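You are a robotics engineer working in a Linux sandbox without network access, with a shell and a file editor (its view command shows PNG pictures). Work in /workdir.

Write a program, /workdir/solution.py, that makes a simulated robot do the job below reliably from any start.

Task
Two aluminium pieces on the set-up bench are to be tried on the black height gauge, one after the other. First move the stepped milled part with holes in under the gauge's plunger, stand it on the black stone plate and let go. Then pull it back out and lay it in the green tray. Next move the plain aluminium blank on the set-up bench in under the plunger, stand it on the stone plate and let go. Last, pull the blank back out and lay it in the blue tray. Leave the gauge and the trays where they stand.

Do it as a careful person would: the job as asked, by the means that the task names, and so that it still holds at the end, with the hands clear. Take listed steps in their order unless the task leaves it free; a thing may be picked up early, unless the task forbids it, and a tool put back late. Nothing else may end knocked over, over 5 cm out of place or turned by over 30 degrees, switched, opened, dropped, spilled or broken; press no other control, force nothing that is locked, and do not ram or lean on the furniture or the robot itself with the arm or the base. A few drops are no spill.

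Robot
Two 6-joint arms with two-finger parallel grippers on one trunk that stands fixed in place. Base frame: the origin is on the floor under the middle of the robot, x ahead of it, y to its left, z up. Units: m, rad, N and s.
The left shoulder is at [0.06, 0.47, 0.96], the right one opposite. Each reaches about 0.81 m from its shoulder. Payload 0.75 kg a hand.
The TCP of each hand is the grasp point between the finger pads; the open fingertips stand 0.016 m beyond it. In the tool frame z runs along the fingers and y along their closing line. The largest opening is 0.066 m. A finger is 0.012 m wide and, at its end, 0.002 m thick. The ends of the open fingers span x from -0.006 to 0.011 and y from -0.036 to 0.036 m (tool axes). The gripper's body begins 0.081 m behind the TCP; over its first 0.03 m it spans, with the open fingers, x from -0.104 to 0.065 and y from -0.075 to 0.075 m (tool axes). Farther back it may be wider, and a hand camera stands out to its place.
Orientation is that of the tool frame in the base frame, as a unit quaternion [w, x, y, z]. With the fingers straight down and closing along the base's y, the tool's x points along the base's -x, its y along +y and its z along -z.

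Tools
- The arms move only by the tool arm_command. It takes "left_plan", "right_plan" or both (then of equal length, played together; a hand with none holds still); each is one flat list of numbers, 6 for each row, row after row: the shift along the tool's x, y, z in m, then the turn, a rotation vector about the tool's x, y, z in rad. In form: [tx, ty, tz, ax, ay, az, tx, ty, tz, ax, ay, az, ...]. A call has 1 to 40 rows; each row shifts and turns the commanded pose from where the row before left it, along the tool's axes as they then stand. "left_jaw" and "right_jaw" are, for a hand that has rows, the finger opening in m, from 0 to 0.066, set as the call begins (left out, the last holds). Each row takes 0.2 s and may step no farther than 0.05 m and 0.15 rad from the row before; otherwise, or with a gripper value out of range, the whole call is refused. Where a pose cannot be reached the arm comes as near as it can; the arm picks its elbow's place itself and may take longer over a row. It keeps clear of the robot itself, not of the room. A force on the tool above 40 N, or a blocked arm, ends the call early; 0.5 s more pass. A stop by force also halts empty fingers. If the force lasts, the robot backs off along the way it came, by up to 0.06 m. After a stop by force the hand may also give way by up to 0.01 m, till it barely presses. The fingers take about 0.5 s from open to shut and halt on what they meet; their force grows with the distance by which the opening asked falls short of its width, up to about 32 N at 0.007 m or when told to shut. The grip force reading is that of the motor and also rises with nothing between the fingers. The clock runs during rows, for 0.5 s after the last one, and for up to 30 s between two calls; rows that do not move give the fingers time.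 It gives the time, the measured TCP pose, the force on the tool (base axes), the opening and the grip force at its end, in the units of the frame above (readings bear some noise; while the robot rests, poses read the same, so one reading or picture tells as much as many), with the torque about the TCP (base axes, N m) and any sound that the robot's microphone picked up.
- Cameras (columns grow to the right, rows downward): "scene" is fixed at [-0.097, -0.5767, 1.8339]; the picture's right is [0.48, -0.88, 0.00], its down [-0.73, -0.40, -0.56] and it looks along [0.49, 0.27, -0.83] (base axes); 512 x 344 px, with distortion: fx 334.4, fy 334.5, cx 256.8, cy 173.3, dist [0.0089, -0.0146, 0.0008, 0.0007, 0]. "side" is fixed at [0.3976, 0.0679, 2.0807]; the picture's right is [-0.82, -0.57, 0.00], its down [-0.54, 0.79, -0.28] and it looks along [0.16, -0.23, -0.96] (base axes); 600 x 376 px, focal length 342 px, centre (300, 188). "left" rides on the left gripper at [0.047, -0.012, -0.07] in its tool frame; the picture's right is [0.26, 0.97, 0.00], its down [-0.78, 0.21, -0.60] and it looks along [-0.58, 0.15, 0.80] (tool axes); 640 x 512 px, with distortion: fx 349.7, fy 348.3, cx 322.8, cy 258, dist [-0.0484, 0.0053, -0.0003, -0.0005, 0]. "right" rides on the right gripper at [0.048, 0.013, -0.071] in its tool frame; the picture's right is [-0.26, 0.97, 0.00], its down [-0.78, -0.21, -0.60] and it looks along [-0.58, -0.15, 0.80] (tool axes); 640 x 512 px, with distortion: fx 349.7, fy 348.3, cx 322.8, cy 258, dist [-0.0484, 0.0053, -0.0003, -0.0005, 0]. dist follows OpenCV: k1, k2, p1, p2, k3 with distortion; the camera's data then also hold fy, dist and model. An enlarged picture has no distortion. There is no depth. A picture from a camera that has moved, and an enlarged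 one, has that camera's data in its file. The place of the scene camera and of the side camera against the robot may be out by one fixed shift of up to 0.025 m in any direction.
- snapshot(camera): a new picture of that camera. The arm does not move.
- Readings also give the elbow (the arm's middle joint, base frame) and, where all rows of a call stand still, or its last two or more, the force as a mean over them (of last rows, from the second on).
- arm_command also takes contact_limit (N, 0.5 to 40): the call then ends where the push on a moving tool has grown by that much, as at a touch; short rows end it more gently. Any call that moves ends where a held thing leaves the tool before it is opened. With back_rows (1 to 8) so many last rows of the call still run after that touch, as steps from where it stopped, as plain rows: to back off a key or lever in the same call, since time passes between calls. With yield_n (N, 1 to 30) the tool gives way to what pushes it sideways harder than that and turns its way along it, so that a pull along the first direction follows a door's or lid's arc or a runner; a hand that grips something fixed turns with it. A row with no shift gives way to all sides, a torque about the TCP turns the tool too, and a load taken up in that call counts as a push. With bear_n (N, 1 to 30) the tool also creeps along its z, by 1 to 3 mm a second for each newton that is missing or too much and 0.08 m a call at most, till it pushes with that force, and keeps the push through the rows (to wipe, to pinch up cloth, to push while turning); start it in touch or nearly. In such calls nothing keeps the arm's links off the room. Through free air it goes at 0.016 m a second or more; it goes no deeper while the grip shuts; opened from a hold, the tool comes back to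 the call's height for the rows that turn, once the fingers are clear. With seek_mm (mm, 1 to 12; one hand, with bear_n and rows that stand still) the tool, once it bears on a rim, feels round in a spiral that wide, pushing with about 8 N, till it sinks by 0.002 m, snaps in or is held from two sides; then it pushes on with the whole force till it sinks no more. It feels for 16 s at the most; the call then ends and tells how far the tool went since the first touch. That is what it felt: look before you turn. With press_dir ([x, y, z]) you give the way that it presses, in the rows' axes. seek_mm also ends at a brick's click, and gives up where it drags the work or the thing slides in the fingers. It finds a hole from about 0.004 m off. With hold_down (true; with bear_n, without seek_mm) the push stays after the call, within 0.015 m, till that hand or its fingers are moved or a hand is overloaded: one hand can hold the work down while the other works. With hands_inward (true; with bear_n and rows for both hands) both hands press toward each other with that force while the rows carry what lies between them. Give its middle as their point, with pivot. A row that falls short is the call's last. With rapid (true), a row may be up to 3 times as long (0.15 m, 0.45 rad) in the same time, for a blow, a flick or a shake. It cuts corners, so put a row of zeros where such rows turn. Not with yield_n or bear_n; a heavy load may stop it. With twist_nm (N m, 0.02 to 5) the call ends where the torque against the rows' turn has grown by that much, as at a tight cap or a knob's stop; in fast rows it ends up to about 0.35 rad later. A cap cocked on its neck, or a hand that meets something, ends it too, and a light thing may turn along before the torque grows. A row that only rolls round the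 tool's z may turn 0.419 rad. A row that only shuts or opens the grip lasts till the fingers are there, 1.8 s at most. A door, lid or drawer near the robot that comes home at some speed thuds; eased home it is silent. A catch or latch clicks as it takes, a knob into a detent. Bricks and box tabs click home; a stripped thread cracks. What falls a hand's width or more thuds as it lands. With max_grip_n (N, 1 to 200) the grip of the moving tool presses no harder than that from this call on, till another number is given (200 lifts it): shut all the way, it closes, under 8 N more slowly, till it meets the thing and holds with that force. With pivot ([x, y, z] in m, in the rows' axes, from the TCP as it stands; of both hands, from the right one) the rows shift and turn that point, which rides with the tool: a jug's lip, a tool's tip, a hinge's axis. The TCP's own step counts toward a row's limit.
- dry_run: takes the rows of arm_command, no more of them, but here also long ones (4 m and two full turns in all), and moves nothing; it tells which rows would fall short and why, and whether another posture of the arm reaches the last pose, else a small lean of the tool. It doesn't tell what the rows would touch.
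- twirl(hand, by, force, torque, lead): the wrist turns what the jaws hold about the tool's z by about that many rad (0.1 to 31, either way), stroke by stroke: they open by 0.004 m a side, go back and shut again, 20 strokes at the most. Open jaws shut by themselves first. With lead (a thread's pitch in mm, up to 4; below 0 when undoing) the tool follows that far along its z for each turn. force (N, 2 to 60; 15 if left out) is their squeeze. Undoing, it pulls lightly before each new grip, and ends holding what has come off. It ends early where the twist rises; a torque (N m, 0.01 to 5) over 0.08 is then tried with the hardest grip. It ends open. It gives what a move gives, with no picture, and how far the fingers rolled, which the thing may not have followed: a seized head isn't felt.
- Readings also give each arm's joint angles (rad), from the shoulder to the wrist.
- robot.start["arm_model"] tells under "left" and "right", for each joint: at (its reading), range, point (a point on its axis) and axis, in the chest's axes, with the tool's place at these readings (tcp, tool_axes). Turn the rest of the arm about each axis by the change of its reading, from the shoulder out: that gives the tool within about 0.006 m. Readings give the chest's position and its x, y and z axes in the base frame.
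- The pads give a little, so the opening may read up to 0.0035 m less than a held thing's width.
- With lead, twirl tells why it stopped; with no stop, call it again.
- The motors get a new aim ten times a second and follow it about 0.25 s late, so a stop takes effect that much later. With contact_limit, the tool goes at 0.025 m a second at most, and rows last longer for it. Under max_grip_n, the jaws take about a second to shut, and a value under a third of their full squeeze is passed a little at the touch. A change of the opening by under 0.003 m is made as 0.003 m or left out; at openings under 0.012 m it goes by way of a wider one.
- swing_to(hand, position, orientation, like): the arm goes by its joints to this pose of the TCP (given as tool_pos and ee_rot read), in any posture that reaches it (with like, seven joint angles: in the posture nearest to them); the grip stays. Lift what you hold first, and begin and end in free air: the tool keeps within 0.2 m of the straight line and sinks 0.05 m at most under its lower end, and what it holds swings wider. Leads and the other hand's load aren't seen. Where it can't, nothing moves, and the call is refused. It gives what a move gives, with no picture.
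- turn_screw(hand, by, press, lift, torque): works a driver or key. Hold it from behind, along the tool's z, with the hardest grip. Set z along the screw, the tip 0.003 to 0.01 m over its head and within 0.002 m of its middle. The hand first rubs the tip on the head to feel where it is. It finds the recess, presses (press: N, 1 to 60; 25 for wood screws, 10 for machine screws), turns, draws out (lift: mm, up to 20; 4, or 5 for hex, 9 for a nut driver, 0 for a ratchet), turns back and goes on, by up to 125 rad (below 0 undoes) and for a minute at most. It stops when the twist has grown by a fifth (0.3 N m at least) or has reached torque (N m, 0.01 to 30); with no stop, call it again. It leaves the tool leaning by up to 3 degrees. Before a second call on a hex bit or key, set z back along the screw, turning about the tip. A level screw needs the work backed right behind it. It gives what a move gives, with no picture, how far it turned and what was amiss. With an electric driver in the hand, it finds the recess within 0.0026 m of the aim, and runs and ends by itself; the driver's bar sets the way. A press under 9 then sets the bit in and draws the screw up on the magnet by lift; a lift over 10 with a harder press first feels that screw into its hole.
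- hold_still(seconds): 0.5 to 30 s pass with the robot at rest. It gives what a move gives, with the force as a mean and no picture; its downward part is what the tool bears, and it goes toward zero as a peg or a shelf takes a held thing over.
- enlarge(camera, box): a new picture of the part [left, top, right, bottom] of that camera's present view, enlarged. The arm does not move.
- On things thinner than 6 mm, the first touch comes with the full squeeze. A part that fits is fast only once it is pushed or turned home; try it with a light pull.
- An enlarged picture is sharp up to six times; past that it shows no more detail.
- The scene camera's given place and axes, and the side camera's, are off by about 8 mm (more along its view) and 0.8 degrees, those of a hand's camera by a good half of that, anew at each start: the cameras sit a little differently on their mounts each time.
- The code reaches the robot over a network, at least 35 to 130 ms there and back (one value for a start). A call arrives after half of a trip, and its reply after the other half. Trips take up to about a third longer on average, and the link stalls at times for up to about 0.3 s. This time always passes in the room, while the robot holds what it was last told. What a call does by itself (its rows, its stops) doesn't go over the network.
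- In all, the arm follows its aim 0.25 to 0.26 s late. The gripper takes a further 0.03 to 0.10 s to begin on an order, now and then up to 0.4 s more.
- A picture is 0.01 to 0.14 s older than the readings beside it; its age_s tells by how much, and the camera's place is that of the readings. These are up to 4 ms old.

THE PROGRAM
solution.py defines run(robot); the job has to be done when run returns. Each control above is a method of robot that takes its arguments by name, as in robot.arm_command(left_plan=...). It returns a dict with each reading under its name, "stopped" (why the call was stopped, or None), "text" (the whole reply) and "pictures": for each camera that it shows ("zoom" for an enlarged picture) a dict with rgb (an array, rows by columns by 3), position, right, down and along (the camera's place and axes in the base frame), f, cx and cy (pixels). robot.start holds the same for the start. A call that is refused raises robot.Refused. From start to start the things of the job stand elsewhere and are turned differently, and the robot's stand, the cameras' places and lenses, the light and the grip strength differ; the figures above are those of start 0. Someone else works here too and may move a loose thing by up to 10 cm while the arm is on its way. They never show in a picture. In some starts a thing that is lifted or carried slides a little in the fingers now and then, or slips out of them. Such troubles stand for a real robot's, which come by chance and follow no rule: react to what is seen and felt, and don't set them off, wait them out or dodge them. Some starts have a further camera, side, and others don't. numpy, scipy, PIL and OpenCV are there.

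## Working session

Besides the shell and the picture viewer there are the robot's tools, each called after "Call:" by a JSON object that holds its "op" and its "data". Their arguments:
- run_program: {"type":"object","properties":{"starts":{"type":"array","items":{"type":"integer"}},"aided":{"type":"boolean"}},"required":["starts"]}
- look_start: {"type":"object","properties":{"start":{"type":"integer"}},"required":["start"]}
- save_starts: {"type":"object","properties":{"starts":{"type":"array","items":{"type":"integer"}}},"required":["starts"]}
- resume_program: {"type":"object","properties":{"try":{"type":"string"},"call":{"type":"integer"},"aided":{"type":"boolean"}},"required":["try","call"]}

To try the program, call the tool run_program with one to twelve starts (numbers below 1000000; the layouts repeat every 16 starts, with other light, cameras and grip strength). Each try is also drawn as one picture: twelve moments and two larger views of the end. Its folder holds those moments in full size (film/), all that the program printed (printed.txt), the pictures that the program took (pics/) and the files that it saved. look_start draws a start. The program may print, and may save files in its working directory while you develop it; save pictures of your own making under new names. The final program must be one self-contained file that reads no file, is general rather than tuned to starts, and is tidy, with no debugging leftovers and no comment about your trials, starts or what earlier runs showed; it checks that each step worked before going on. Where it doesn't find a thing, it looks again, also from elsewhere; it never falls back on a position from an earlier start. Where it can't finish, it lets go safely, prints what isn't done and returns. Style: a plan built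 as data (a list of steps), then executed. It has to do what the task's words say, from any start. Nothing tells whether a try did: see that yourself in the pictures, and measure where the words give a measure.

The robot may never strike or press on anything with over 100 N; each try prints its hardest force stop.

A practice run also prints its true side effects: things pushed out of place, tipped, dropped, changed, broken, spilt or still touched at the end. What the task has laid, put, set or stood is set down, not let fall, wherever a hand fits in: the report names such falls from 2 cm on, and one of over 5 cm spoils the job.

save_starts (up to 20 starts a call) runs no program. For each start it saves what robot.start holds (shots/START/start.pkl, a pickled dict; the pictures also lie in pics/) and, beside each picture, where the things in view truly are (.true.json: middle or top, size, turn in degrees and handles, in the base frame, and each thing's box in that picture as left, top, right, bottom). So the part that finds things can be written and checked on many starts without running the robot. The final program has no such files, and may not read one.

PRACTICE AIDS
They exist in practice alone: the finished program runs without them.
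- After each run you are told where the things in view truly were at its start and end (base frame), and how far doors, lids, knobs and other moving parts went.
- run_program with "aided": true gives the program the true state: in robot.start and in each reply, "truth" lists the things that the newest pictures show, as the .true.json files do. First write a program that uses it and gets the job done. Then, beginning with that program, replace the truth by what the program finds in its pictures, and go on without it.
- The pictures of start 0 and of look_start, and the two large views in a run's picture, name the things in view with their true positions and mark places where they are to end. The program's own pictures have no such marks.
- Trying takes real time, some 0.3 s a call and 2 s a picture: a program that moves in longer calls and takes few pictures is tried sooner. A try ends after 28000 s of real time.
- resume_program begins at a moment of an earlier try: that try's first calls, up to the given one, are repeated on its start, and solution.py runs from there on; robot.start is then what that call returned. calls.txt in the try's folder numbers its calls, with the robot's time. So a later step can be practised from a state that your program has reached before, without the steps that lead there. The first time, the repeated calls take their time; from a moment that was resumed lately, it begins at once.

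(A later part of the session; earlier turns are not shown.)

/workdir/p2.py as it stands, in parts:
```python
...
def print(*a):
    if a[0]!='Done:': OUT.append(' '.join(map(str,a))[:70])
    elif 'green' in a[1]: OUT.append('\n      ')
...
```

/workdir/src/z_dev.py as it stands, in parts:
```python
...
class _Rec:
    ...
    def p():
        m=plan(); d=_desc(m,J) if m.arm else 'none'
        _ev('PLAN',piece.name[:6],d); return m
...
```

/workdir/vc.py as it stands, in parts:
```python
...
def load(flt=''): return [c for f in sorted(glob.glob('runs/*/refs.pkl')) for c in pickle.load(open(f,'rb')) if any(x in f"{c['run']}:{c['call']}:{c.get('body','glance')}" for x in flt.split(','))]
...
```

```bash
cd /workdir && sed -n 271,530p src/g_job.py; cat src/z_dev.py
```

```text
    def get_bearings(self, arm):
        """Before an arm first goes near anything, it looks at the gauge to learn how far its readings are off."""
        if arm not in self.acquainted:
            self.acquainted.add(arm)
            self.look_at(arm, self.gauge, 0.25)
            self.look_at(arm, self.gauge, 0.16)

    # Moving

    def obstacles(self, arm, but=None):
        """What an arm has to keep clear of. The other hand is at rest unless it holds something."""
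        other = self.other(arm)
        return list(self.map.placed(but)) + [hand_body(other.side, other.gap, other.pose)] * bool(other.held)

    def rest(self, arm):
        if not arm.held and np.abs(arm.joints - resting(arm)).max() > 0.2:
            arm.follow(travelling_way(arm, resting(arm), self.obstacles(arm)), 0.04, learn=False)

    def travel(self, arm, joints):
        self.rest(self.other(arm))
        arm.follow(travelling_way(arm, joints, self.obstacles(arm)), 0.04, learn=False)

    def come_near(self, arm, pose, body, looks=0):
        """Bring the hand just short of a pose at the body, and say whether the body shows there, unmoved.

        The more looks from farther off have found it there, the less clearly it has to show.
        """
        before = body.pose
        self.travel(arm, arm.joints_for(backed(pose, STAND_OFF)))
        arm.reach(backed(pose, 0.048), 0.004)
        seen = self.map.sight(self.hand_view(arm), body, 0.05, SEEN - 0.06 * looks)
        if seen and separation(body.pose, before) < 0.008:
            return True
        self.look_at(arm, body)
        return False

    @staticmethod
    def close_on(arm, pose, body, width, force):
        arm.reach(backed(pose, 0.035), 0.002)
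        arm.reach(pose)
        hold = inverse(body.pose) @ arm.pose
        arm.held = Held(body, squared(hold) if isinstance(body, Piece) and not body.is_tilted else hold, width)
        arm.jaw(0.0, force)
        if abs(arm.gap - width) > 0.0065:
            raise Setback(f"the {arm.side} hand has not got the {body.name}")

    def move(self, piece, plan):
        """Look at the piece, grip it, carry out the Motion that plan() gives then, let go, and return that Motion."""
        self.look_at(plan().arm or self.nearest_arm(piece), piece)
        for looks in range(4):
            motion = plan()
            if motion.arm is None:
                return motion
            if self.come_near(motion.arm, piece.pose @ motion.hold, piece, looks):
                self.close_on(motion.arm, piece.pose @ motion.hold, piece, motion.width, 200.0)
                (self.lift_over if motion.lifting else self.slide)(motion.arm, motion.way)
                self.set_down(motion.arm)
                return motion
        raise Setback(f"the {piece.name} does not keep its place")

    def slide(self, arm, way):
        """Slide the held piece along the way, with an early glance at the gauge. A stretched arm leans on it."""
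        piece = arm.held.body
        way = [partway(arm.pose, way[0], 0.5), way[0]] if len(way) == 1 else way
        for i, pose in enumerate(way, 1):
            lifted = apply(pose @ inverse(arm.held.hold), piece.points)[:, 2].min() > piece.place[2] + 0.004
            stretched = min(arm.joints[2], arm.joints_for(pose)[2]) < 0.8
            arm.bias *= lifted == (arm.load > 0)
            arm.load = piece.mass if lifted else -0.3 if stretched else -0.1
            arm.line(pose, 0.008, learn=False)
            if i == 1:
                self.glance(arm)
            goal = pose if lifted else shifted(pose, UP * (arm.pose - pose)[2, 3])
            arm.settle(goal, 0.002, 3 if i == len(way) else 1)

    def lift_over(self, arm, way):
        route = carrying_way(arm, way[-1], self.obstacles(arm, arm.held.body))
        if route is None:
            raise Setback(f"there is no free way for the {arm.held.body.name}")
        arm.load = arm.held.body.mass
        arm.reach(arm.pose_at(route[0]), 0.003)
        for part in np.array_split(route[1:], len(route) // 7 + 1):
            arm.follow(part, 0.016)
        self.glance(arm)
        arm.reach(shifted(way[-1], UP * 0.006), 0.0025)

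    def carry(self, piece, goals):
        """Carry the piece to one of goals(); where that is hard or cannot be done, first to a handier pose."""
        def plan():
            nonlocal direct
            wanted = goals()
            direct = self.best_motion(piece, piece.pose, wanted)
            if direct.cost < wanted[1].min(initial=np.inf) + 6:
                return direct
            handy = self.handy_goals(piece)
            detour = best_of(self.best_motion(piece, piece.pose, handy, lifting) for lifting in (True, False))
            onward = self.best_motion(piece, detour.goal, wanted) if detour.arm else Motion()
            return direct if direct.cost < detour.cost + onward.cost + 3 * detours else detour

        direct = None
        for detours in range(5):
            motion = self.move(piece, plan)
            if motion.arm is None:
                self.nudge(piece)
                continue
            self.look_at(motion.arm, piece)
            if motion is direct:
                return
        raise Setback(f"the {piece.name} cannot be turned so that a hand can carry it")

    def note_place(self, arm, doubt):
        """Put the held piece on the map, upright on what is under it, and say how high above that it is."""
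        piece = arm.held.body
        pose = arm.pose @ inverse(arm.held.hold)
        middle = apply(pose, piece.middle)
        piece.fallen |= piece.is_tilted
        piece.pose = upright(np.r_[middle[:2], self.map.floor(middle)], bearing(pose[:, 0]))
        self.map.loosen(piece, piece.doubt(doubt, 14 * doubt), keep=1.0)
        return (apply(pose, piece.points)[:, 2].min() if piece.fallen else pose[2, 3]) - piece.place[2]

    def set_down(self, arm):
        """Lower the held piece onto what is under it, let go, and draw the hand back."""
        arm.line(shifted(arm.pose, -UP * (self.note_place(arm, 0.006) + 0.004)), 0.006, learn=False)
        self.release(arm)

    def put_by(self, arm):
        """Bring the held piece, upright, over the nearest level spot that has room for it, and set it down."""
        piece, steps = arm.held.body, span(-0.08, 0.08, 0.01)
        height = max(self.note_place(arm, 0.0), 0.0) + piece.place[2]
        places = piece.place + np.column_stack(combinations(steps, steps, 0.0))
        costs = np.linalg.norm(places - piece.place, axis=1) / 0.003
        floors = self.map.floor(places[:, None] + level(span(0, 315, 45) * DEGREE) * 0.012)
        places[:, 2] = floors[:, 0]
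        costs[(np.ptp(floors, axis=1) > 0) | (places[:, 2] > height)] = np.inf
        goals = free_goals(piece, upright(places, piece.yaw), costs, self.map.placed(but=piece))[0]
        if len(goals) and not piece.fallen:
            arm.line(shifted(goals[0, 0], UP * (height - goals[0, 0, 2, 3])) @ arm.held.hold, 0.008)
        self.set_down(arm)

    @staticmethod
    def release(arm):
        arm.jaw(OPEN)
        arm.held, arm.load, arm.bias = None, 0.0, np.zeros((2, 6))
        arm.line(backed(arm.pose, 0.03), 0.01)
        arm.line(backed(arm.pose, STAND_OFF - 0.03))

    def nudge(self, piece):
        """Push one end of a piece that lies across the arm's reach, with shut fingers, to turn it."""
        arm = self.nearest_arm(piece)
        push = plan_push(arm, piece, self.obstacles(arm, piece))
        if push is None:
            raise Setback(f"the {piece.name} is out of reach")
        if self.come_near(arm, piece.pose @ push[0], piece):
            arm.jaw(0.0, 10.0)
            for pose in piece.pose @ push:
                arm.reach(pose, 0.003)
            arm.line(shifted(backed(arm.pose, 0.05), UP * 0.02))
            arm.jaw(OPEN)
            self.map.loosen(piece, piece.doubt(0.01, 0.3), keep=1.0)

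    def lift_plunger(self):
        arm, gauge = self.left, self.gauge
        self.look_at(arm, gauge, 0.16)
        for looks in range(3):
            hold = plunger_hold(arm, gauge, self.obstacles(arm))
            if hold is None:
                raise Setback("the plunger is out of the left hand's reach")
            grip = inverse(gauge.pose) @ hold
            if self.come_near(arm, hold, gauge, looks):
                self.close_on(arm, gauge.pose @ grip, gauge, KNOB_WIDTH, 14.0)
                arm.line(shifted(arm.pose, UP * PLUNGER_RISE), 0.006)
                arm.settle(shifted(gauge.pose @ arm.held.hold, UP * PLUNGER_RISE), 0.003)
                return
        raise Setback("the gauge does not show clearly")

    def lower_plunger(self):
        """Ease the plunger down, onto a piece if one is under it, and let go."""
        arm = self.left
        tops = [PLATE_TOP + body.height for body in self.map.placed()
                if isinstance(body, Piece) and self.is_under_plunger(body)]
        rise = max(tops + [PLUNGER_TIP]) - PLUNGER_TIP
        arm.line(shifted(self.gauge.pose @ arm.held.hold, UP * rise), 0.005, learn=False)
        self.release(arm)

    def let_go(self):
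        """Set down whatever the hands still hold."""
        for arm in self.arms:
            if arm.held and arm.held.body is self.gauge:
                self.lower_plunger()
            elif arm.held and abs(arm.gap - arm.held.width) < 0.0065:
                self.put_by(arm)
            elif arm.held:
                self.note_place(arm, 0.02)
                arm.held.body.fallen = True
                self.release(arm)
        return True

    def set_right(self, piece):
        """Find where a fallen piece has come to rest; unless it stands, turn it upright, if need be in stages."""
        def plan():
            goals = self.righting_goals(piece)
            return best_of(plan_righting(arm, piece, *goals, self.obstacles(arm, piece)) for arm in self.arms)

        for _ in range(4):
            if piece.fallen:
                self.find_fallen(piece)
            if not piece.is_tilted:
                return True
            if self.move(piece, plan).arm is None:
                raise Setback(f"there is no way to grip the fallen {piece.name}")
        return False

    def recover(self):
        """Put in order what a setback has left behind."""
        return self.let_go() and all(self.set_right(body) for body in self.map.placed() if isinstance(body, Piece))


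Step = namedtuple("Step", "words action things")

PLAN = [
    Step("bring the arms to rest", Job.get_ready, ()),
    Step("find the gauge, the trays and the pieces", Job.survey, ()),
    Step("stand the milled part on the stone plate", Job.stand_on_plate, ("milled part", "green tray")),
    Step("move the milled part in under the plunger and let go", Job.slide_under, ("milled part", "green tray")),
    Step("pull the milled part back out", Job.pull_out, ("milled part", "green tray")),
    Step("lay the milled part in the green tray", Job.lay, ("milled part", "green tray")),
    Step("stand the blank on the stone plate", Job.stand_on_plate, ("blank", "blue tray")),
    Step("move the blank in under the plunger and let go", Job.slide_under, ("blank", "blue tray")),
    Step("pull the blank back out", Job.pull_out, ("blank", "blue tray")),
    Step("lay the blank in the blue tray", Job.lay, ("blank", "blue tray")),
    Step("take the hands clear", Job.stand_clear, ()),
]
TRIES = 5


def attempt(action, *arguments):
    """Run an action, and say whether it worked."""
    try:
        return action(*arguments)
    except Setback as setback:
        print("Setback:", setback)
        return False


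def run(robot):
    job = Job(robot)
    for number, step in enumerate(PLAN):
        things = [job.things[name] for name in step.things]
        if any(attempt(job.recover) and attempt(step.action, job, *things) for _ in range(TRIES)):
            print("Done:", step.words)
        else:
            any(attempt(job.let_go) for _ in range(TRIES))
            attempt(job.stand_clear)
            print("Not done:", "; ".join(left.words for left in PLAN[number:-1]))
            return


import pickle as _pk, traceback as _tb
_EV=[]; _CALLS=[]; _TRUTH={}
def _ev(*a): _EV.append(f'[{len(_CALLS)}] '+' '.join(map(str,a)))
def _f(v,k=1e3): return ','.join(f'{x*k:.0f}' for x in np.ravel(v))
def _tr(r):
    for t in reversed(r.get('truth') or []): _TRUTH[t['name']]=t
class _Rec:
    def __init__(s,r): s.r=r; s.start=r.start; s.Refused=r.Refused; _tr(r.start)
    def __getattr__(s,n):
        def call(**k):
            r=getattr(s.r,n)(**k); _CALLS.append((n,k,r)); _tr(r)
            if r.get('stopped') or any('reach' in x for x in r): _ev('STOP',str(r.get('stopped'))[:110],{x:r[x] for x in r if 'reach' in x},[r[s+'_joint angles'][3] for s in('right','left') if s+'_plan' in k or k.get('hand')==s])
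            if 'sound' in r: _ev('SOUND',r['sound'])
            return r
        return call
def _wrap(cls,name,after):
    old=cls.__dict__[name]; static=isinstance(old,staticmethod); old=getattr(cls,name)
    def new(*a,**k):
        n=len(_CALLS); r=old(*a,**k); after(r,n,*a,**k); return r
    setattr(cls,name,staticmethod(new) if static else new)
def _rel(body,M):
    t=_TRUTH.get({'blank':'aluminium blank'}.get(body.name,body.name)); g=_TRUTH.get('gauge plate')
    if not(t and g and 'centre' in t and M.bodies[1].pose is not None): return ''
    return f"true {_f(np.array(t['centre'][:2])-g['top'][:2])};{wrapped(t['yaw']+90,180):.0f} z{t['foot_top_z'][0]:.3f} tilt{t.get('tilt')}"
def _est(b,M): return f"est {_f((apply(b.pose,UP*getattr(b,'height',0)/2)-M.bodies[1].place)[:2])};{np.degrees(wrapped(b.yaw,np.pi)):.0f}"+(f' TILT{tilt_of(b.pose)/DEGREE:.0f}' if b.is_tilted else '') if M.bodies[1].pose is not None else ''
_sight=Map.sight; _FITS=[]
_wrap(Map,'learn',lambda r,n,M,fit:_FITS.append(fit))
def _s(M,view,body,radius,*x):
    a=view.eye; rel=inverse(body.pose)@a.pose; _FITS.clear(); ok=_sight(M,view,body,radius,*x)
    _ev('  see',a.side[0],body.name[:6],f'q{_FITS[-1].quality[body]:.2f}' if ok else 'FAIL','jump',_f((inverse(body.pose)@a.pose)[:3,3]-rel[:3,3]),_est(body,M) if isinstance(body,Piece) else '',_rel(body,M),'plunger %s'%_TRUTH['gauge plunger']['now'] if _TRUTH.get('gauge plunger',{}).get('now') else ''); return ok
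Map.sight=_s
_wrap(Job,'find',lambda r,n,J,b,p=None:_ev('found',b.name,f'q{_FITS[-1].quality[b]:.2f}',_FITS[-1].view.eye.__dict__.get('name','hand'),_est(b,J.map),_rel(b,J.map)))
_wrap(Arm,'settle',lambda r,n,a,pose,tolerance=0,tries=0:_ev('    settle',a.side[0],len(_CALLS)-n,'err',_f(difference(a.pose,pose)[:3]),'bend %.2f pitch %.2f'%(a.joints[2],a.joints[4]),'F',_f(_CALLS[-1][2].get(a.side+'_wrist_force',[]),1)))
_wrap(Arm,'jaw',lambda r,n,a,o,f=0:_ev('   jaw',a.side[0],_f(a.gap),_CALLS[-1][2][a.side+'_gripper_force']))
def _desc(m,J):
    dip=lambda P: np.degrees(np.arcsin(-P[2,2])); g=m.goal[:3,3]; ref=min([J.gauge,J.things['green tray'],J.things['blue tray']],key=lambda b:np.linalg.norm(b.place-g))
    return f"{'W' if len(m.way)>1 else 'C' if m.lifting else 'S'}{m.arm.side[0]} c{m.cost:.0f} d{dip(m.hold):.0f}/{dip(m.way[-1]):.0f} h{np.degrees(wrapped(bearing(m.hold[:,2]),np.pi)):.0f} b{np.hypot(*(m.hold@PAD)[:2,3])*1e3:.0f} {ref.name[:2]}({_f((g-ref.place)[:2])};{np.degrees(wrapped(bearing(m.goal[:,0]),np.pi)):.0f})"+(f' w{m.width*1e3:.0f} to tilt {tilt_of(m.goal)/DEGREE:.0f}' if J.things['blank'].is_tilted or J.things['milled part'].is_tilted else '')
_mv=Job.move
def _m(J,piece,plan):
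    last=[None]
    def p():
        m=plan(); d=_desc(m,J) if m.arm else 'none'
        _ev('PLAN',piece.name[:6],d); return m
    return _mv(J,piece,p)
Job.move=_m
_gl=Job.glance
def _g(J,a):
    p=a.pose; _FITS.clear(); _gl(J,a); _ev('  glance',f'q{_FITS[-1].overall:.2f} jump '+_f((a.pose-p)[:3,3]) if _FITS else 'none',_rel(a.held.body,J.map),'est',_f((a.pose@inverse(a.held.hold))[:3,3]-J.gauge.place))
Job.glance=_g
_wrap(Job,'nudge',lambda r,n,J,p:_ev('NUDGED'))
_print=print
def print(*a):
    _ev(*a)
    if a[0]!='Done:': _print(*a)
_STATES={}; _CASES=[]; _RESUME=None; _UNTIL=99
import io as _io
def _dump(o):
    class P(_pk.Pickler):
        def persistent_id(s,x):
            if type(x).__name__=='_Rec': return 'robot'
            if isinstance(x,type) and globals().get(x.__name__) is x and x.__module__==Job.__module__: return x.__name__
    f=_io.BytesIO(); P(f).dump(o); return f.getvalue()
def _load(b,robot):
    class U(_pk.Unpickler):
        def persistent_load(s,x): return robot if x=='robot' else globals()[x]
    return U(_io.BytesIO(b)).load()
_hv=Job.hand_view
def _h(J,arm):
    v=_hv(J,arm); M=J.map; pl=M.placed()
    _CASES.append(dict(call=len(_CALLS),side=arm.side,pose=v.pose,mount=arm.mount,gap=arm.gap,joints=arm.joints,errors=arm.errors,prior=M.prior(v,pl)[1],placed={b.name:p for b,p in pl.items()},
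        held=arm.held and (arm.held.body.name,arm.held.hold),screens=[(b.name,p) for b,p in v.screens.items()])); return v
Job.hand_view=_h
_s0=Map.sight
def _s1(M,view,body,radius,*x):
    ok=_s0(M,view,body,radius,*x)
    if _CASES: _CASES[-1].update(body=body.name,radius=radius,ok=ok,after=(view.eye.pose@view.eye.mount,body.pose))
    return ok
Map.sight=_s1
_sf=Map.search_fallen; _FALLS=[]; _CHEAT=False
def _sf1(M,looks,piece,radius):
    t=_TRUTH.get({'blank':'aluminium blank'}.get(piece.name,piece.name)); old=Map.tumbled; centre=t and np.array(t['centre'])-_TRUTH['gauge plate']['top']+UP*.04+M.bodies[1].place
    _FALLS.append(dict(call=len(_CALLS),name=piece.name,guess=piece.pose,placed={b.name:p for b,p in M.placed().items()},t=t,centre=centre,
        looks=[({k:x for k,x in v.__dict__.items() if k not in('eye','screens')},v.eye.__dict__.get('name',v.eye.__dict__.get('side')),pr,cam) for v,pr,cam in looks]))
    _pk.dump(_FALLS,open('falls.pkl','wb'))
    if _CHEAT:
        a,b=combinations(span(0,355,5)*DEGREE,span(0,175,5)*DEGREE)
        Map.tumbled=lambda *x: frame(turn(UP,a)@turn(AHEAD,t['tilt']*DEGREE)@turn(UP,b),centre)@frame(position=-UP*piece.height/2)
    ok=_sf(M,looks,piece,radius); Map.tumbled=old; _ev('FALLEN',ok,len(looks),_est(piece,M),_rel(piece,M)); return ok
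Map.search_fallen=_sf1
def _step(i,step):
    def act(J,*a):
        if i>_UNTIL: raise SystemExit
        if i not in _STATES: _STATES[i]=(len(_CALLS),_dump(J))
        return step.action(J,*a)
    return step._replace(action=act)
PLAN[:]=[_step(i,s) for i,s in enumerate(PLAN)]
_run=run
def run(robot):
    global Job
    try:
        rec=_Rec(robot)
        if _RESUME:
            n,b=_pk.load(open(_RESUME[0]+'/states.pkl','rb'))[_RESUME[1]]; J=_load(b,rec); _CALLS.extend([('old',{},{})]*n); del PLAN[:_RESUME[1]]
            for b,new in zip(J.map.bodies,(Tray("blue tray",2),Gauge(),Tray("green tray",1),milled_part(),blank())): b.__dict__.update({**new.__dict__,'pose':b.pose})
            Job.__new__=staticmethod(lambda c,r:J); Job.__init__=lambda s,r:None
        _run(rec)
    except SystemExit: pass
    except Exception: _ev(_tb.format_exc()); _print(_tb.format_exc()[-600:])
    finally:
        if type(robot).__name__!='Replay':
            open('ev.txt','w').write('\n'.join(_EV)+'\n'); _pk.dump((robot.start,_CALLS),open('calls.pkl','wb')); _pk.dump(_STATES,open('states.pkl','wb')); _pk.dump(_CASES,open('cases.pkl','wb'))
```

```bash
cd /workdir; ls runs | tail -50 | tr '\n' ' '; echo; for d in runs/02[2-9]* runs/03*; do [ -f $d/ev.txt ] && grep -H ' found ' $d/ev.txt | awk -v d=$(basename $d) '{printf "%s %s %s %s %s | ", (NR==1?d:""), $3,$4,$5,$6} END {if (NR) print ""}'; done
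```

```text
009_start2 010_start1 010_start7 011_start16 011_start20 011_start21 011_start22 011_start27 011_start29 011_start30 012_start10 013_start17 013_start22 013_start24 014_start22 015_start22 016_start32 016_start33 016_start39 017_start39 018_start39 019_start33 020_start33 021_start32 021_start33 021_start39 022_start36 022_start38 022_start40 022_start43 023_start33 024_start33 025_start33 026_start33 027_start33 028_start48 028_start50 028_start53 028_start55 029_start48 030_start48 031_start53 032_start53 033_start50 034_start51 034_start57 034_start60 034_start61 034_start62 034_start63 
022_start36 blue tray q0.88 scene |  gauge q0.84 scene est |  green tray q0.93 scene |  milled part q0.77 side |  blank q0.74 scene est | 
022_start38 blue tray q0.90 side |  gauge q0.78 scene est |  green tray q0.86 scene |  milled part q0.75 side |  blank q0.74 scene est | 
022_start40 blue tray q0.94 scene |  gauge q0.84 scene est |  green tray q0.92 scene |  milled part q0.70 scene |  blank q0.79 scene est | 
022_start43 blue tray q0.87 scene |  gauge q0.84 scene est |  green tray q0.87 scene |  milled part q0.79 side |  blank q0.70 scene est | 
023_start33 blue tray q0.95 scene |  gauge q0.84 scene est |  green tray q0.93 scene |  milled part q0.68 scene |  blank q0.73 scene est | 
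028_start48 blue tray q0.96 scene |  gauge q0.87 scene est |  green tray q0.94 scene |  milled part q0.74 scene |  blank q0.82 scene est | 
028_start50 blue tray q0.95 scene |  gauge q0.70 scene est |  green tray q0.75 scene |  milled part q0.68 scene |  blank q0.89 side est | 
028_start53 blue tray q0.98 scene |  gauge q0.83 scene est |  green tray q0.90 scene |  milled part q0.72 scene |  blank q0.87 scene est | 
028_start55 blue tray q0.90 scene |  gauge q0.81 scene est |  green tray q0.94 scene |  milled part q0.79 side |  blank q0.79 scene est | 
033_start50 blank q0.51 hand est |  blank q0.51 hand est |  blank q0.52 hand est |  blank q0.50 hand est | 
034_start51 blue tray q0.81 scene |  gauge q0.79 scene est |  green tray q0.94 scene |  milled part q0.67 scene |  blank q0.75 scene est | 
034_start57 blue tray q0.92 scene |  gauge q0.83 scene est |  green tray q0.94 scene |  milled part q0.75 scene |  blank q0.74 scene est | 
034_start60 blue tray q0.81 scene |  gauge q0.79 scene est |  green tray q0.84 scene |  milled part q0.73 scene |  blank q0.83 scene est | 
034_start61 blue tray q0.74 scene |  gauge q0.72 scene est |  green tray q0.84 scene |  milled part q0.76 side |  blank q0.68 scene est |  blank q0.75 scene est | 
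034_start62 blue tray q0.72 scene |  gauge q0.82 side est |  green tray q0.77 scene |  milled part q0.76 side |  blank q0.92 side est | 
034_start63 blue tray q0.76 scene |  gauge q0.70 scene est |  green tray q0.91 scene |  milled part q0.68 scene |  blank q0.78 scene est | 
```

```bash
cd /workdir && cat vc.py; cat ed.py; cat ev.py; cat evs.sh; cat replay.py; ls shots
```

```text
# offline vision cases: vc.py ref RUN.. (make references) | vc.py test [filter]
exec(open('dev.py').read())
import os,multiprocessing as mp
KEY={'gauge':'gauge','milled part':'milled','blank':'blank','blue tray':'blue','green tray':'green'}
def mkview(c,pose=None):
    v=View(c['pic'],None,c['pose'] if pose is None else pose,.625); tool=c['pose']@inverse(c['mount'])
    keep=v.pose; v.pose=c['pose']
    for s in(1,-1): v.cover(apply(tool,finger_corners(c['gap'],s)))
    if c['held']: v.cover(apply(tool@inverse(c['held'][1]),bodies({})[KEY[c['held'][0]]].points),8)
    v.pose=keep; v.screens={hand_body(n.split()[0],KNOB_WIDTH,p):p for n,p in c['screens']}; return v
def refs(run):
    st,calls=pickle.load(open(run+'/calls.pkl','rb')); cases=pickle.load(open(run+'/cases.pkl','rb')); T=truth_poses(st.get('truth')); out=[]; by={c['call']:c for c in cases}; tilt={}
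    for i,(n,k,r) in enumerate(calls,1):
        T=truth_poses(r.get('truth'),dict(T))
        for t in r.get('truth') or []: tilt[t['name']]=t.get('tilt',0)
        if i in by and n=='snapshot':
            c=dict(by[i],pic=r['pictures'][k['camera']],T=T,run=run[5:]); tgt=c.get('body','gauge')
            if KEY[tgt] not in T or tilt.get({'blank':'aluminium blank'}.get(tgt,tgt),0)>2: continue
            B=bodies(T); placed={B[KEY[n]]:T[KEY[n]] for n in [tgt]+[n for n in c['placed'] if n!=tgt] if KEY[n] in T and not(c['held'] and c['held'][0]==n)}
            shift=T['gauge'][:3,3]-c['placed']['gauge'][:3,3]; starts=[shifted(c['pose'],shift)]
            if 'after' in c: starts.append(shifted(c['after'][0],T[KEY[tgt]][:3,3]-c['after'][1][:3,3]))
            prior=np.diag(np.r_[[.008]*3,[.025]*3,[5e-4,5e-4,1e-5,1e-5,1e-5,5e-3]*len(placed)]**2)
            fs=[find_camera(mkview(c,s),prior,placed) for s in starts]; f=max(fs,key=lambda f:f.overall+f.quality[B[KEY[tgt]]])
            c.update(ref=f.camera,refq=(f.overall,f.quality[B[KEY[tgt]]])); out.append(c)
    pickle.dump(out,open(run+'/refs.pkl','wb')); return run,len(out)
def relerr(c,cam,pose,name):
    # error of the body's middle and yaw as the camera sees them, in world axes
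    T=c['T'][KEY[name]]; p=UP*(.07 if name=='gauge' else .02); est=c['ref']@inverse(cam)@pose
    return (apply(est,p)-apply(T,p))*1e3,np.degrees(wrapped(bearing(est[:,0])-bearing(T[:,0]),np.pi))
class Eye:
    def __init__(s,p): s.pose=p
    def slopes(s): return np.eye(6)
    def adjust(s,ch): s.pose=nudged(s.pose,ch)
def test(c):
    if c.get('seed'):
        g=np.random.default_rng(c['seed']*1000+c['call']); d=g.multivariate_normal(np.zeros(len(c['prior'])),c['prior'])*.7; c=dict(c); k=(len(d)-6)//len(c['placed'])
        c['placed']={n:nudged(p,np.r_[x[:2],0,0,0,x[-1]]) for (n,p),x in zip(c['placed'].items(),d[6:].reshape(-1,k))}; c['pose']=nudged(c['pose'],d[:6])
    B=bodies({KEY[n]:p for n,p in c['placed'].items()}); M=Map([B[KEY[n]] for n in c['placed']]); v=mkview(c); v.eye=Eye(c['pose']); M.loosen(v.eye,np.zeros(6))
    for b in M.bodies: M.loosen(b,np.zeros(DOF))
    idx=np.r_[:6].tolist()+[6+DOF*i+k for i in range(len(M.bodies)) for k in((0,1,2) if DOF==3 else (0,1,5))]
    if len(c['prior'])==len(M.spread): idx=np.arange(len(M.spread))
    M.spread[np.ix_(idx,idx)]=c['prior']; name=c.get('body','gauge'); b=B[KEY[name]]; t=time.time(); F=[]; l=M.learn; M.learn=lambda f:(F.append(f),l(f))
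    if 'body' in c: ok=M.sight(v,b,c['radius'])
    else:
        f=M.fit(v,{b:b.pose}); ok=f.overall-f.strain>SURE
        if ok: M.learn(f)
    e,y=relerr(c,v.eye.pose,b.pose,name); return dict(ok=ok,e=e,y=y,q=F[-1].quality[b] if ok else 0,t=time.time()-t,pre=relerr(c,c['pose'],c['placed'][name],name)[0])
DOF=6
def load(flt=''): return [c for f in sorted(glob.glob('runs/*/refs.pkl')) for c in pickle.load(open(f,'rb')) if any(x in f"{c['run']}:{c['call']}:{c.get('body','glance')}" for x in flt.split(','))]
if __name__=='__main__':
    cv2.setNumThreads(1)
    if sys.argv[1]=='ref': print(mp.Pool(2).map(refs,[d for a in sys.argv[2:] for d in sorted(glob.glob(f'runs/{a}*')) if os.path.exists(d+'/cases.pkl')],1))
    else:
        C=[dict(c,seed=s) for c in load(*sys.argv[2:3]) for s in range(int((sys.argv[3:] or [1])[0])) if not(c['run']=='016_start32' and c['call']>80)]; R=mp.Pool(2).map(test,C,4); pickle.dump([(c['run'],c['call'],r) for c,r in zip(C,R)],open('/tmp/last.pkl','wb'))
        for kind in('glance','gauge','tray','milled','blank'):
            S=[(c,r) for c,r in zip(C,R) if kind in c.get('body','glance')]; E=np.array([np.linalg.norm(r['e']) for c,r in S if r['ok']]); Q=[r['q'] for c,r in S if r['ok']]
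            if len(E): print(kind,len(S),'fail',len(S)-len(E),'err p50/90/max %.1f %.1f %.1f'%(*np.percentile(E,[50,90]),E.max()),'q p10/50 %.2f %.2f'%tuple(np.percentile(Q,[10,50])),'t%.1f'%np.mean([r['t'] for c,r in S]))
            for c,r in S:
                if (not r['ok'] and kind!='glance') or (r['ok'] or kind=='glance') and np.linalg.norm(r['e'])>(8 if kind=='tray' else 4.5): print('   ',c['run'][:3],c['run'][9:],c['call'],c['seed'],'ok' if r['ok'] else 'FAIL','e',r['e'].round(),'y%.0f q%.2f'%(r['y'],r['q']),'pre',r['pre'].round(),'ref %.2f %.2f'%c['refq'])
def sub(f,a,b,n=1):
    s=open(f).read(); assert s.count(a)>=1,(f,a); s=s.replace(a,b) if n==0 else s.replace(a,b,n); open(f,'w').write(s)
def between(f,a,b,new):
    s=open(f).read(); i=s.index(a); j=s.index(b,i) if b else len(s); open(f,'w').write(s[:i]+new+s[j:])
A,B,C,M,E_,F,G,Z=['src/'+n+'.py' for n in 'a_geometry b_shapes c_vision d_map e_arm f_plan g_job z_dev'.split()]
# ev.py RUNPREFIX : anomalies of each run
import sys,glob,re,numpy as np
for d in sorted(glob.glob(f'runs/{sys.argv[1]}*')):
    L=open(d+'/ev.txt').read().split('\n'); out=[]; plan=None; t=open(d+'/calls.txt').read().split('\n')[-2].split()
    for l in L:
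        n=l.split(']')[0][1:]; b=l[len(n)+3:].strip(); m=re.search(r'est (-?\d+),(-?\d+);(-?\d+) true (-?\d+),(-?\d+);(-?\d+)',b)
        if b.startswith('PLAN'): plan=b[5:]
        elif b.startswith('jaw'):
            if plan and float(b.split()[-1])>20: out.append(f'[{n}]{plan[0]} {plan[7:] if plan[0]=="m" else plan[6:]}'); plan=None
        elif b.startswith(('see','found')):
            q=re.search(r'q(\S+)',b); bad='FAIL' in b or float(q[1])<.56
            if m:
                e=np.array(m.groups(),int); far=np.hypot(*e[:2])>120; bad|=np.hypot(*(e[:2]-e[3:5]))>(20 if b[0]=='f' else 12 if far else 4) or abs((e[2]-e[5]+90)%180-90)>5
            if bad: out.append(f'[{n}]{b}')
        elif b.startswith('settle'):
            e=np.array(b.split()[4].split(','),int)
            if np.linalg.norm(e)>4.5: out.append(f'[{n}]{b}')
        elif b.startswith('glance'):
            m=re.search(r'true (-?\d+),(-?\d+);.*est (-?\d+),(-?\d+)',b)
            if m:
                e=np.array(m.groups(),int)
                if np.hypot(*e[:2])<90 and (np.hypot(*(e[:2]-e[2:]))>6): out.append(f'[{n}]{b}')
        elif b.startswith('Done'): out.append('OK:'+b.split()[1]) if b.split()[1] in('move','lay','take') else 0
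        elif b.startswith('STOP'): out.append(f'[{n}]STOP '+re.sub(r'.*hand\): |; the comm.*?\{','',b)[:70]+b[-8:])
        elif 'held up' not in b and b: out.append(f'[{n}]{b[:150]}')
    print('==',d[5:],'layout',int(d.split('start')[1])%16,t[0],'calls',t[1],'s'); print('  '+' | '.join(out))
#!/bin/sh
grep -vE "settle|glance|jaw . 66" runs/$1*/ev.txt | awk '{k=$0; sub(/^\[[0-9]+\] */,"",k); if ($2=="PLAN") {p=$0; next} if ($2=="jaw") {print p}; print}' | sed -e 's/  */ /g' -e 's/jump [-0-9,]* //' -e 's/plunger.*//' | cut -c1-140
# replay.py RUN call...   -> overlays of the sights made at these call numbers ; also dumps cases to RUN/cases.pkl
import sys,glob,pickle,copy
RUN=glob.glob(f'runs/{sys.argv[1]}*')[0]; WANT=[int(a) for a in sys.argv[2:]]
exec(open('dev.py').read()); 
exec(compile(open(RUN+'/solution.py').read(),'sol','exec'))
class Replay:
    class Refused(Exception): pass
    def __init__(s): s.start,s.calls=pickle.load(open(RUN+'/calls.pkl','rb')); s.i=0
    def __getattr__(s,n):
        def call(**k):
            if s.i>=len(s.calls) or (WANT and s.i>=max(WANT)): raise SystemExit
            m,kk,r=s.calls[s.i]; s.i+=1
            if m!=n: _print('diverged at',s.i,m,n); raise SystemExit
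            return r
        return call
IMS=[]; _s2=Map.sight
def s3(M,view,body,radius):
    ok=_s2(M,view,body,radius)
    if len(_CALLS) in WANT:
        cam=_FITS[-1].camera if ok else view.pose
        IMS.append(overlay(view,cam,_FITS[-1].placed if ok else M.placed(),f'{len(_CALLS)} {body.name} '+(f'{_FITS[-1].quality[body]:.2f}' if ok else 'FAIL'),k=2,flip=True))
    return ok
Map.sight=s3
_ji=Job.__init__
def ji(s,r):
    global J; _ji(s,r); J=s
Job.__init__=ji
R=Replay()
try: run(R)
except SystemExit: pass
if IMS: sheet(IMS,min(3,len(IMS)) if len(IMS)!=4 else 2,600 if len(IMS) in(3,5,6) else 800)
0
1
10
11
12
13
14
15
2
3
4
5
6
7
8
9
```

```bash
cd /workdir && cat dev.py | head -40; python3 - <<'E'
import json,glob,pickle
for s in range(16):
    st=pickle.load(open(f'shots/{s}/start.pkl','rb'))
    T={}
    for f in glob.glob(f'shots/{s}/**/*.true.json',recursive=True):
        d=json.load(open(f)); d=d if isinstance(d,list) else d.get('things',d)
        for t in d: T[t['name']]=t
    o=[]
    for n in ('milled part','aluminium blank','gauge plate','green tray','blue tray'):
        t=T.get(n)
        if t: p=t.get('centre') or t.get('top'); o.append(f"{n[:3]} {p[0]:.2f},{p[1]:.2f} y{t.get('yaw')}")
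    print(s,'side' in st['pictures'],' | '.join(o))
print(sorted(T))
E
```

```text
import pickle,glob,time,json,sys
for f in sorted(glob.glob('src/[a-w]_*.py')): exec(compile(open(f).read(),f,'exec'))
np.set_printoptions(precision=1,suppress=True,linewidth=200)
D=np.radians
turn_z=lambda a: turn(UP,a)
def truth_poses(tr,T=None):
    T={} if T is None else T
    for t in tr or []:
        n=t['name']
        if n in('milled part','aluminium blank'): T[n.split()[-1] if n[0]=='a' else 'milled']=frame(turn_z(D(t['yaw']+90)),t['centre'][:2]+[t['foot_top_z'][0]])
        elif n=='gauge plate': T['gauge']=frame(turn_z(D(t['yaw']+90)),t['top'][:2]+[.85])
        elif 'tray' in n and 'top' in t and n.split()[0] in('blue','green'): T[n.split()[0]]=frame(turn_z(D(t['yaw'])),t['top'][:2]+[.85])
    return T
def bodies(T):
    B=dict(milled=milled_part(),blank=blank(),gauge=Gauge(),blue=Tray('blue',2),green=Tray('green',1))
    for k in B: B[k].pose=T.get(k)
    return B
def overlay(view,camera,items,text='',k=1,flip=False,gamma=.7):
    im=(255*(np.clip(view.image[:,:,::-1],0,255)/255)**gamma).astype(np.uint8); im[view.free<.5]=im[view.free<.5]//2+np.uint8([0,0,50])
    im=cv2.resize(im,None,fx=k,fy=k,interpolation=cv2.INTER_CUBIC)
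    for b in items:
        _,pts,px,n,l,d=shown_edges(view,camera,items,b)
        if len(px)==0: continue
        m,c=view.nearest_edges(px,n,2)
        for u,mm,cc in zip(px,m,c): cv2.circle(im,tuple(int(v*16) for v in (u+.5)*k-.5),20,(0,255,0) if abs(mm)<1.6 and cc>.2 else (0,0,255),-1,cv2.LINE_AA,4)
    if flip: im=im[::-1,::-1].copy()
    cv2.putText(im,text,(4,18),0,.6,(0,255,255),2); return im
def sheet(ims,cols,w=480,name='v/a.png'):
    h=int(w*max(i.shape[0]/i.shape[1] for i in ims)); out=[]
    for im in ims:
        k=w/im.shape[1]; im=cv2.resize(im,(w,min(h,int(im.shape[0]*k))),interpolation=cv2.INTER_AREA); o=np.zeros((h,w,3),np.uint8); o[:im.shape[0]]=im; out.append(o)
    while len(out)%cols: out.append(out[0]*0)
    cv2.imwrite(name,np.vstack([np.hstack(out[i:i+cols]) for i in range(0,len(out),cols)]))
def entries(run):
    L=pickle.load(open(glob.glob(f'runs/{run}*')[0]+'/log.pkl','rb')); T=truth_poses(L[0][1]['truth'])
    for l in L:
        if l[0] in('hand','zoom'): T=truth_poses(l[-1],dict(T)); yield l,T
RUNS=sorted(r.split('/')[1] for r in glob.glob('runs/009*')+glob.glob('runs/01[01]*'))
0 True mil 0.62,-0.45 y-180.0 | alu 0.64,-0.71 y8.0 | gau 0.63,-0.17 y-90.0
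1 True mil 0.61,-0.34 y180.0 | alu 0.55,-0.51 y38.0 | gau 0.62,-0.07 y-90.0
2 True mil 0.61,-0.27 y180.0 | alu 0.59,-0.42 y75.0 | gau 0.62,0.01 y-90.0
3 True mil 0.61,-0.24 y-180.0 | alu 0.56,-0.43 y-95.0 | gau 0.62,0.03 y-90.0
4 True mil 0.61,-0.27 y180.0 | alu 0.58,-0.51 y-77.0 | gau 0.62,0.01 y-90.0
5 True mil 0.56,-0.30 y180.0 | alu 0.60,-0.45 y35.0 | gau 0.57,-0.03 y-90.0
6 True mil 0.66,-0.20 y180.0 | alu 0.61,-0.42 y2.0 | gau 0.67,0.08 y-90.0
7 True mil 0.63,-0.15 y180.0 | alu 0.68,-0.33 y21.0 | gau 0.64,0.12 y-90.0
8 True mil 0.64,-0.20 y-180.0 | alu 0.64,-0.46 y66.0 | gau 0.65,0.07 y-90.0
9 True mil 0.64,-0.20 y180.0 | alu 0.67,-0.46 y53.0 | gau 0.65,0.07 y-90.0
10 True mil 0.61,-0.28 y-180.0 | alu 0.59,-0.48 y-143.0 | gau 0.62,-0.01 y-90.0
11 True mil 0.57,-0.30 y180.0 | alu 0.62,-0.47 y-10.0 | gau 0.58,-0.03 y-90.0
12 True mil 0.58,-0.20 y-180.0 | alu 0.57,-0.44 y1.0 | gau 0.59,0.07 y-90.0
13 True mil 0.61,-0.31 y180.0 | alu 0.66,-0.47 y167.0 | gau 0.62,-0.04 y-90.0
14 True mil 0.61,-0.26 y-180.0 | alu 0.61,-0.48 y96.0 | gau 0.62,0.02 y-90.0
15 True mil 0.61,-0.31 y-180.0 | alu 0.73,-0.43 y73.0 | gau 0.62,-0.03 y-90.0
['aluminium blank', 'blue blank tray', 'emergency stop button', 'gauge plate', 'gauge plunger', 'green parts tray', 'height gauge', 'main switch', 'milled part', 'start button', 'vise clamp switch']
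```

```bash
cd /workdir && ls runs/034_start63 runs/034_start63/film; cat runs/034_start63/printed.txt; for d in runs/022* runs/028* runs/034*; do echo $d $(grep -E "see . (blue|green)" $d/ev.txt | awk '{print $4,$5,$6,$7,$8,$9}' | tr '\n' '|'); done
```

```text
runs/034_start63:
calls.pkl
calls.txt
cases.pkl
ev.txt
falls.pkl
film
film.png
pics
printed.txt
solution.py
states.pkl

runs/034_start63/film:
00_0s.png
01_26s.png
02_68s.png
03_107s.png
04_151s.png
05_190s.png
06_245s.png
07_311s.png
08_391s.png
09_546s.png
10_674s.png
11_811s.png
Setback: the right arm was held up: stopped in row 11 (right hand): the held thing left the tool; the commanded pose is now the measured one
runs/022_start36 green q0.98 jump 0,3,2 |blue t q0.99 jump 2,-1,1 |
runs/022_start38 green q0.99 jump -1,-0,1 |blue t q0.95 jump -0,1,1 |
runs/022_start40 green q0.97 jump -2,-0,2 |green q0.84 jump 0,1,-2 |green q0.84 jump 0,1,-1 |green q0.85 jump 0,0,-1 |green q0.87 jump 0,0,-1 |
runs/022_start43 green q0.97 jump -1,1,-0 |blue t q0.99 jump 1,0,2 |
runs/028_start48 green q0.87 jump 0,1,-0 |blue t q0.99 jump -0,1,1 |
runs/028_start50 green q1.00 jump 2,3,1 |blue t q0.99 jump 2,0,1 |
runs/028_start53 green q0.96 jump -2,-0,3 |blue t q0.99 jump -1,0,1 |
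runs/028_start55 green q0.95 jump -1,0,2 |green q0.95 jump -1,0,3 |blue t q0.98 jump -1,1,1 |
runs/034_start51 green q0.98 jump -1,1,2 |blue t q0.98 jump -0,-1,1 |
runs/034_start57 green q0.99 jump -1,-0,2 |blue t q0.99 jump 1,1,2 |
runs/034_start60 green q0.94 jump -1,1,2 |blue t q0.99 jump 2,0,2 |
runs/034_start61 green q0.97 jump -6,-4,1 |blue t q0.98 jump -0,1,1 |
runs/034_start62 green q0.93 jump -35,98,1 |blue t q0.93 jump -1,-1,-0 |
runs/034_start63 green q0.97 jump -3,-0,2 |blue t q0.97 jump -1,1,1 |blue t q0.97 jump -1,1,1 |
```

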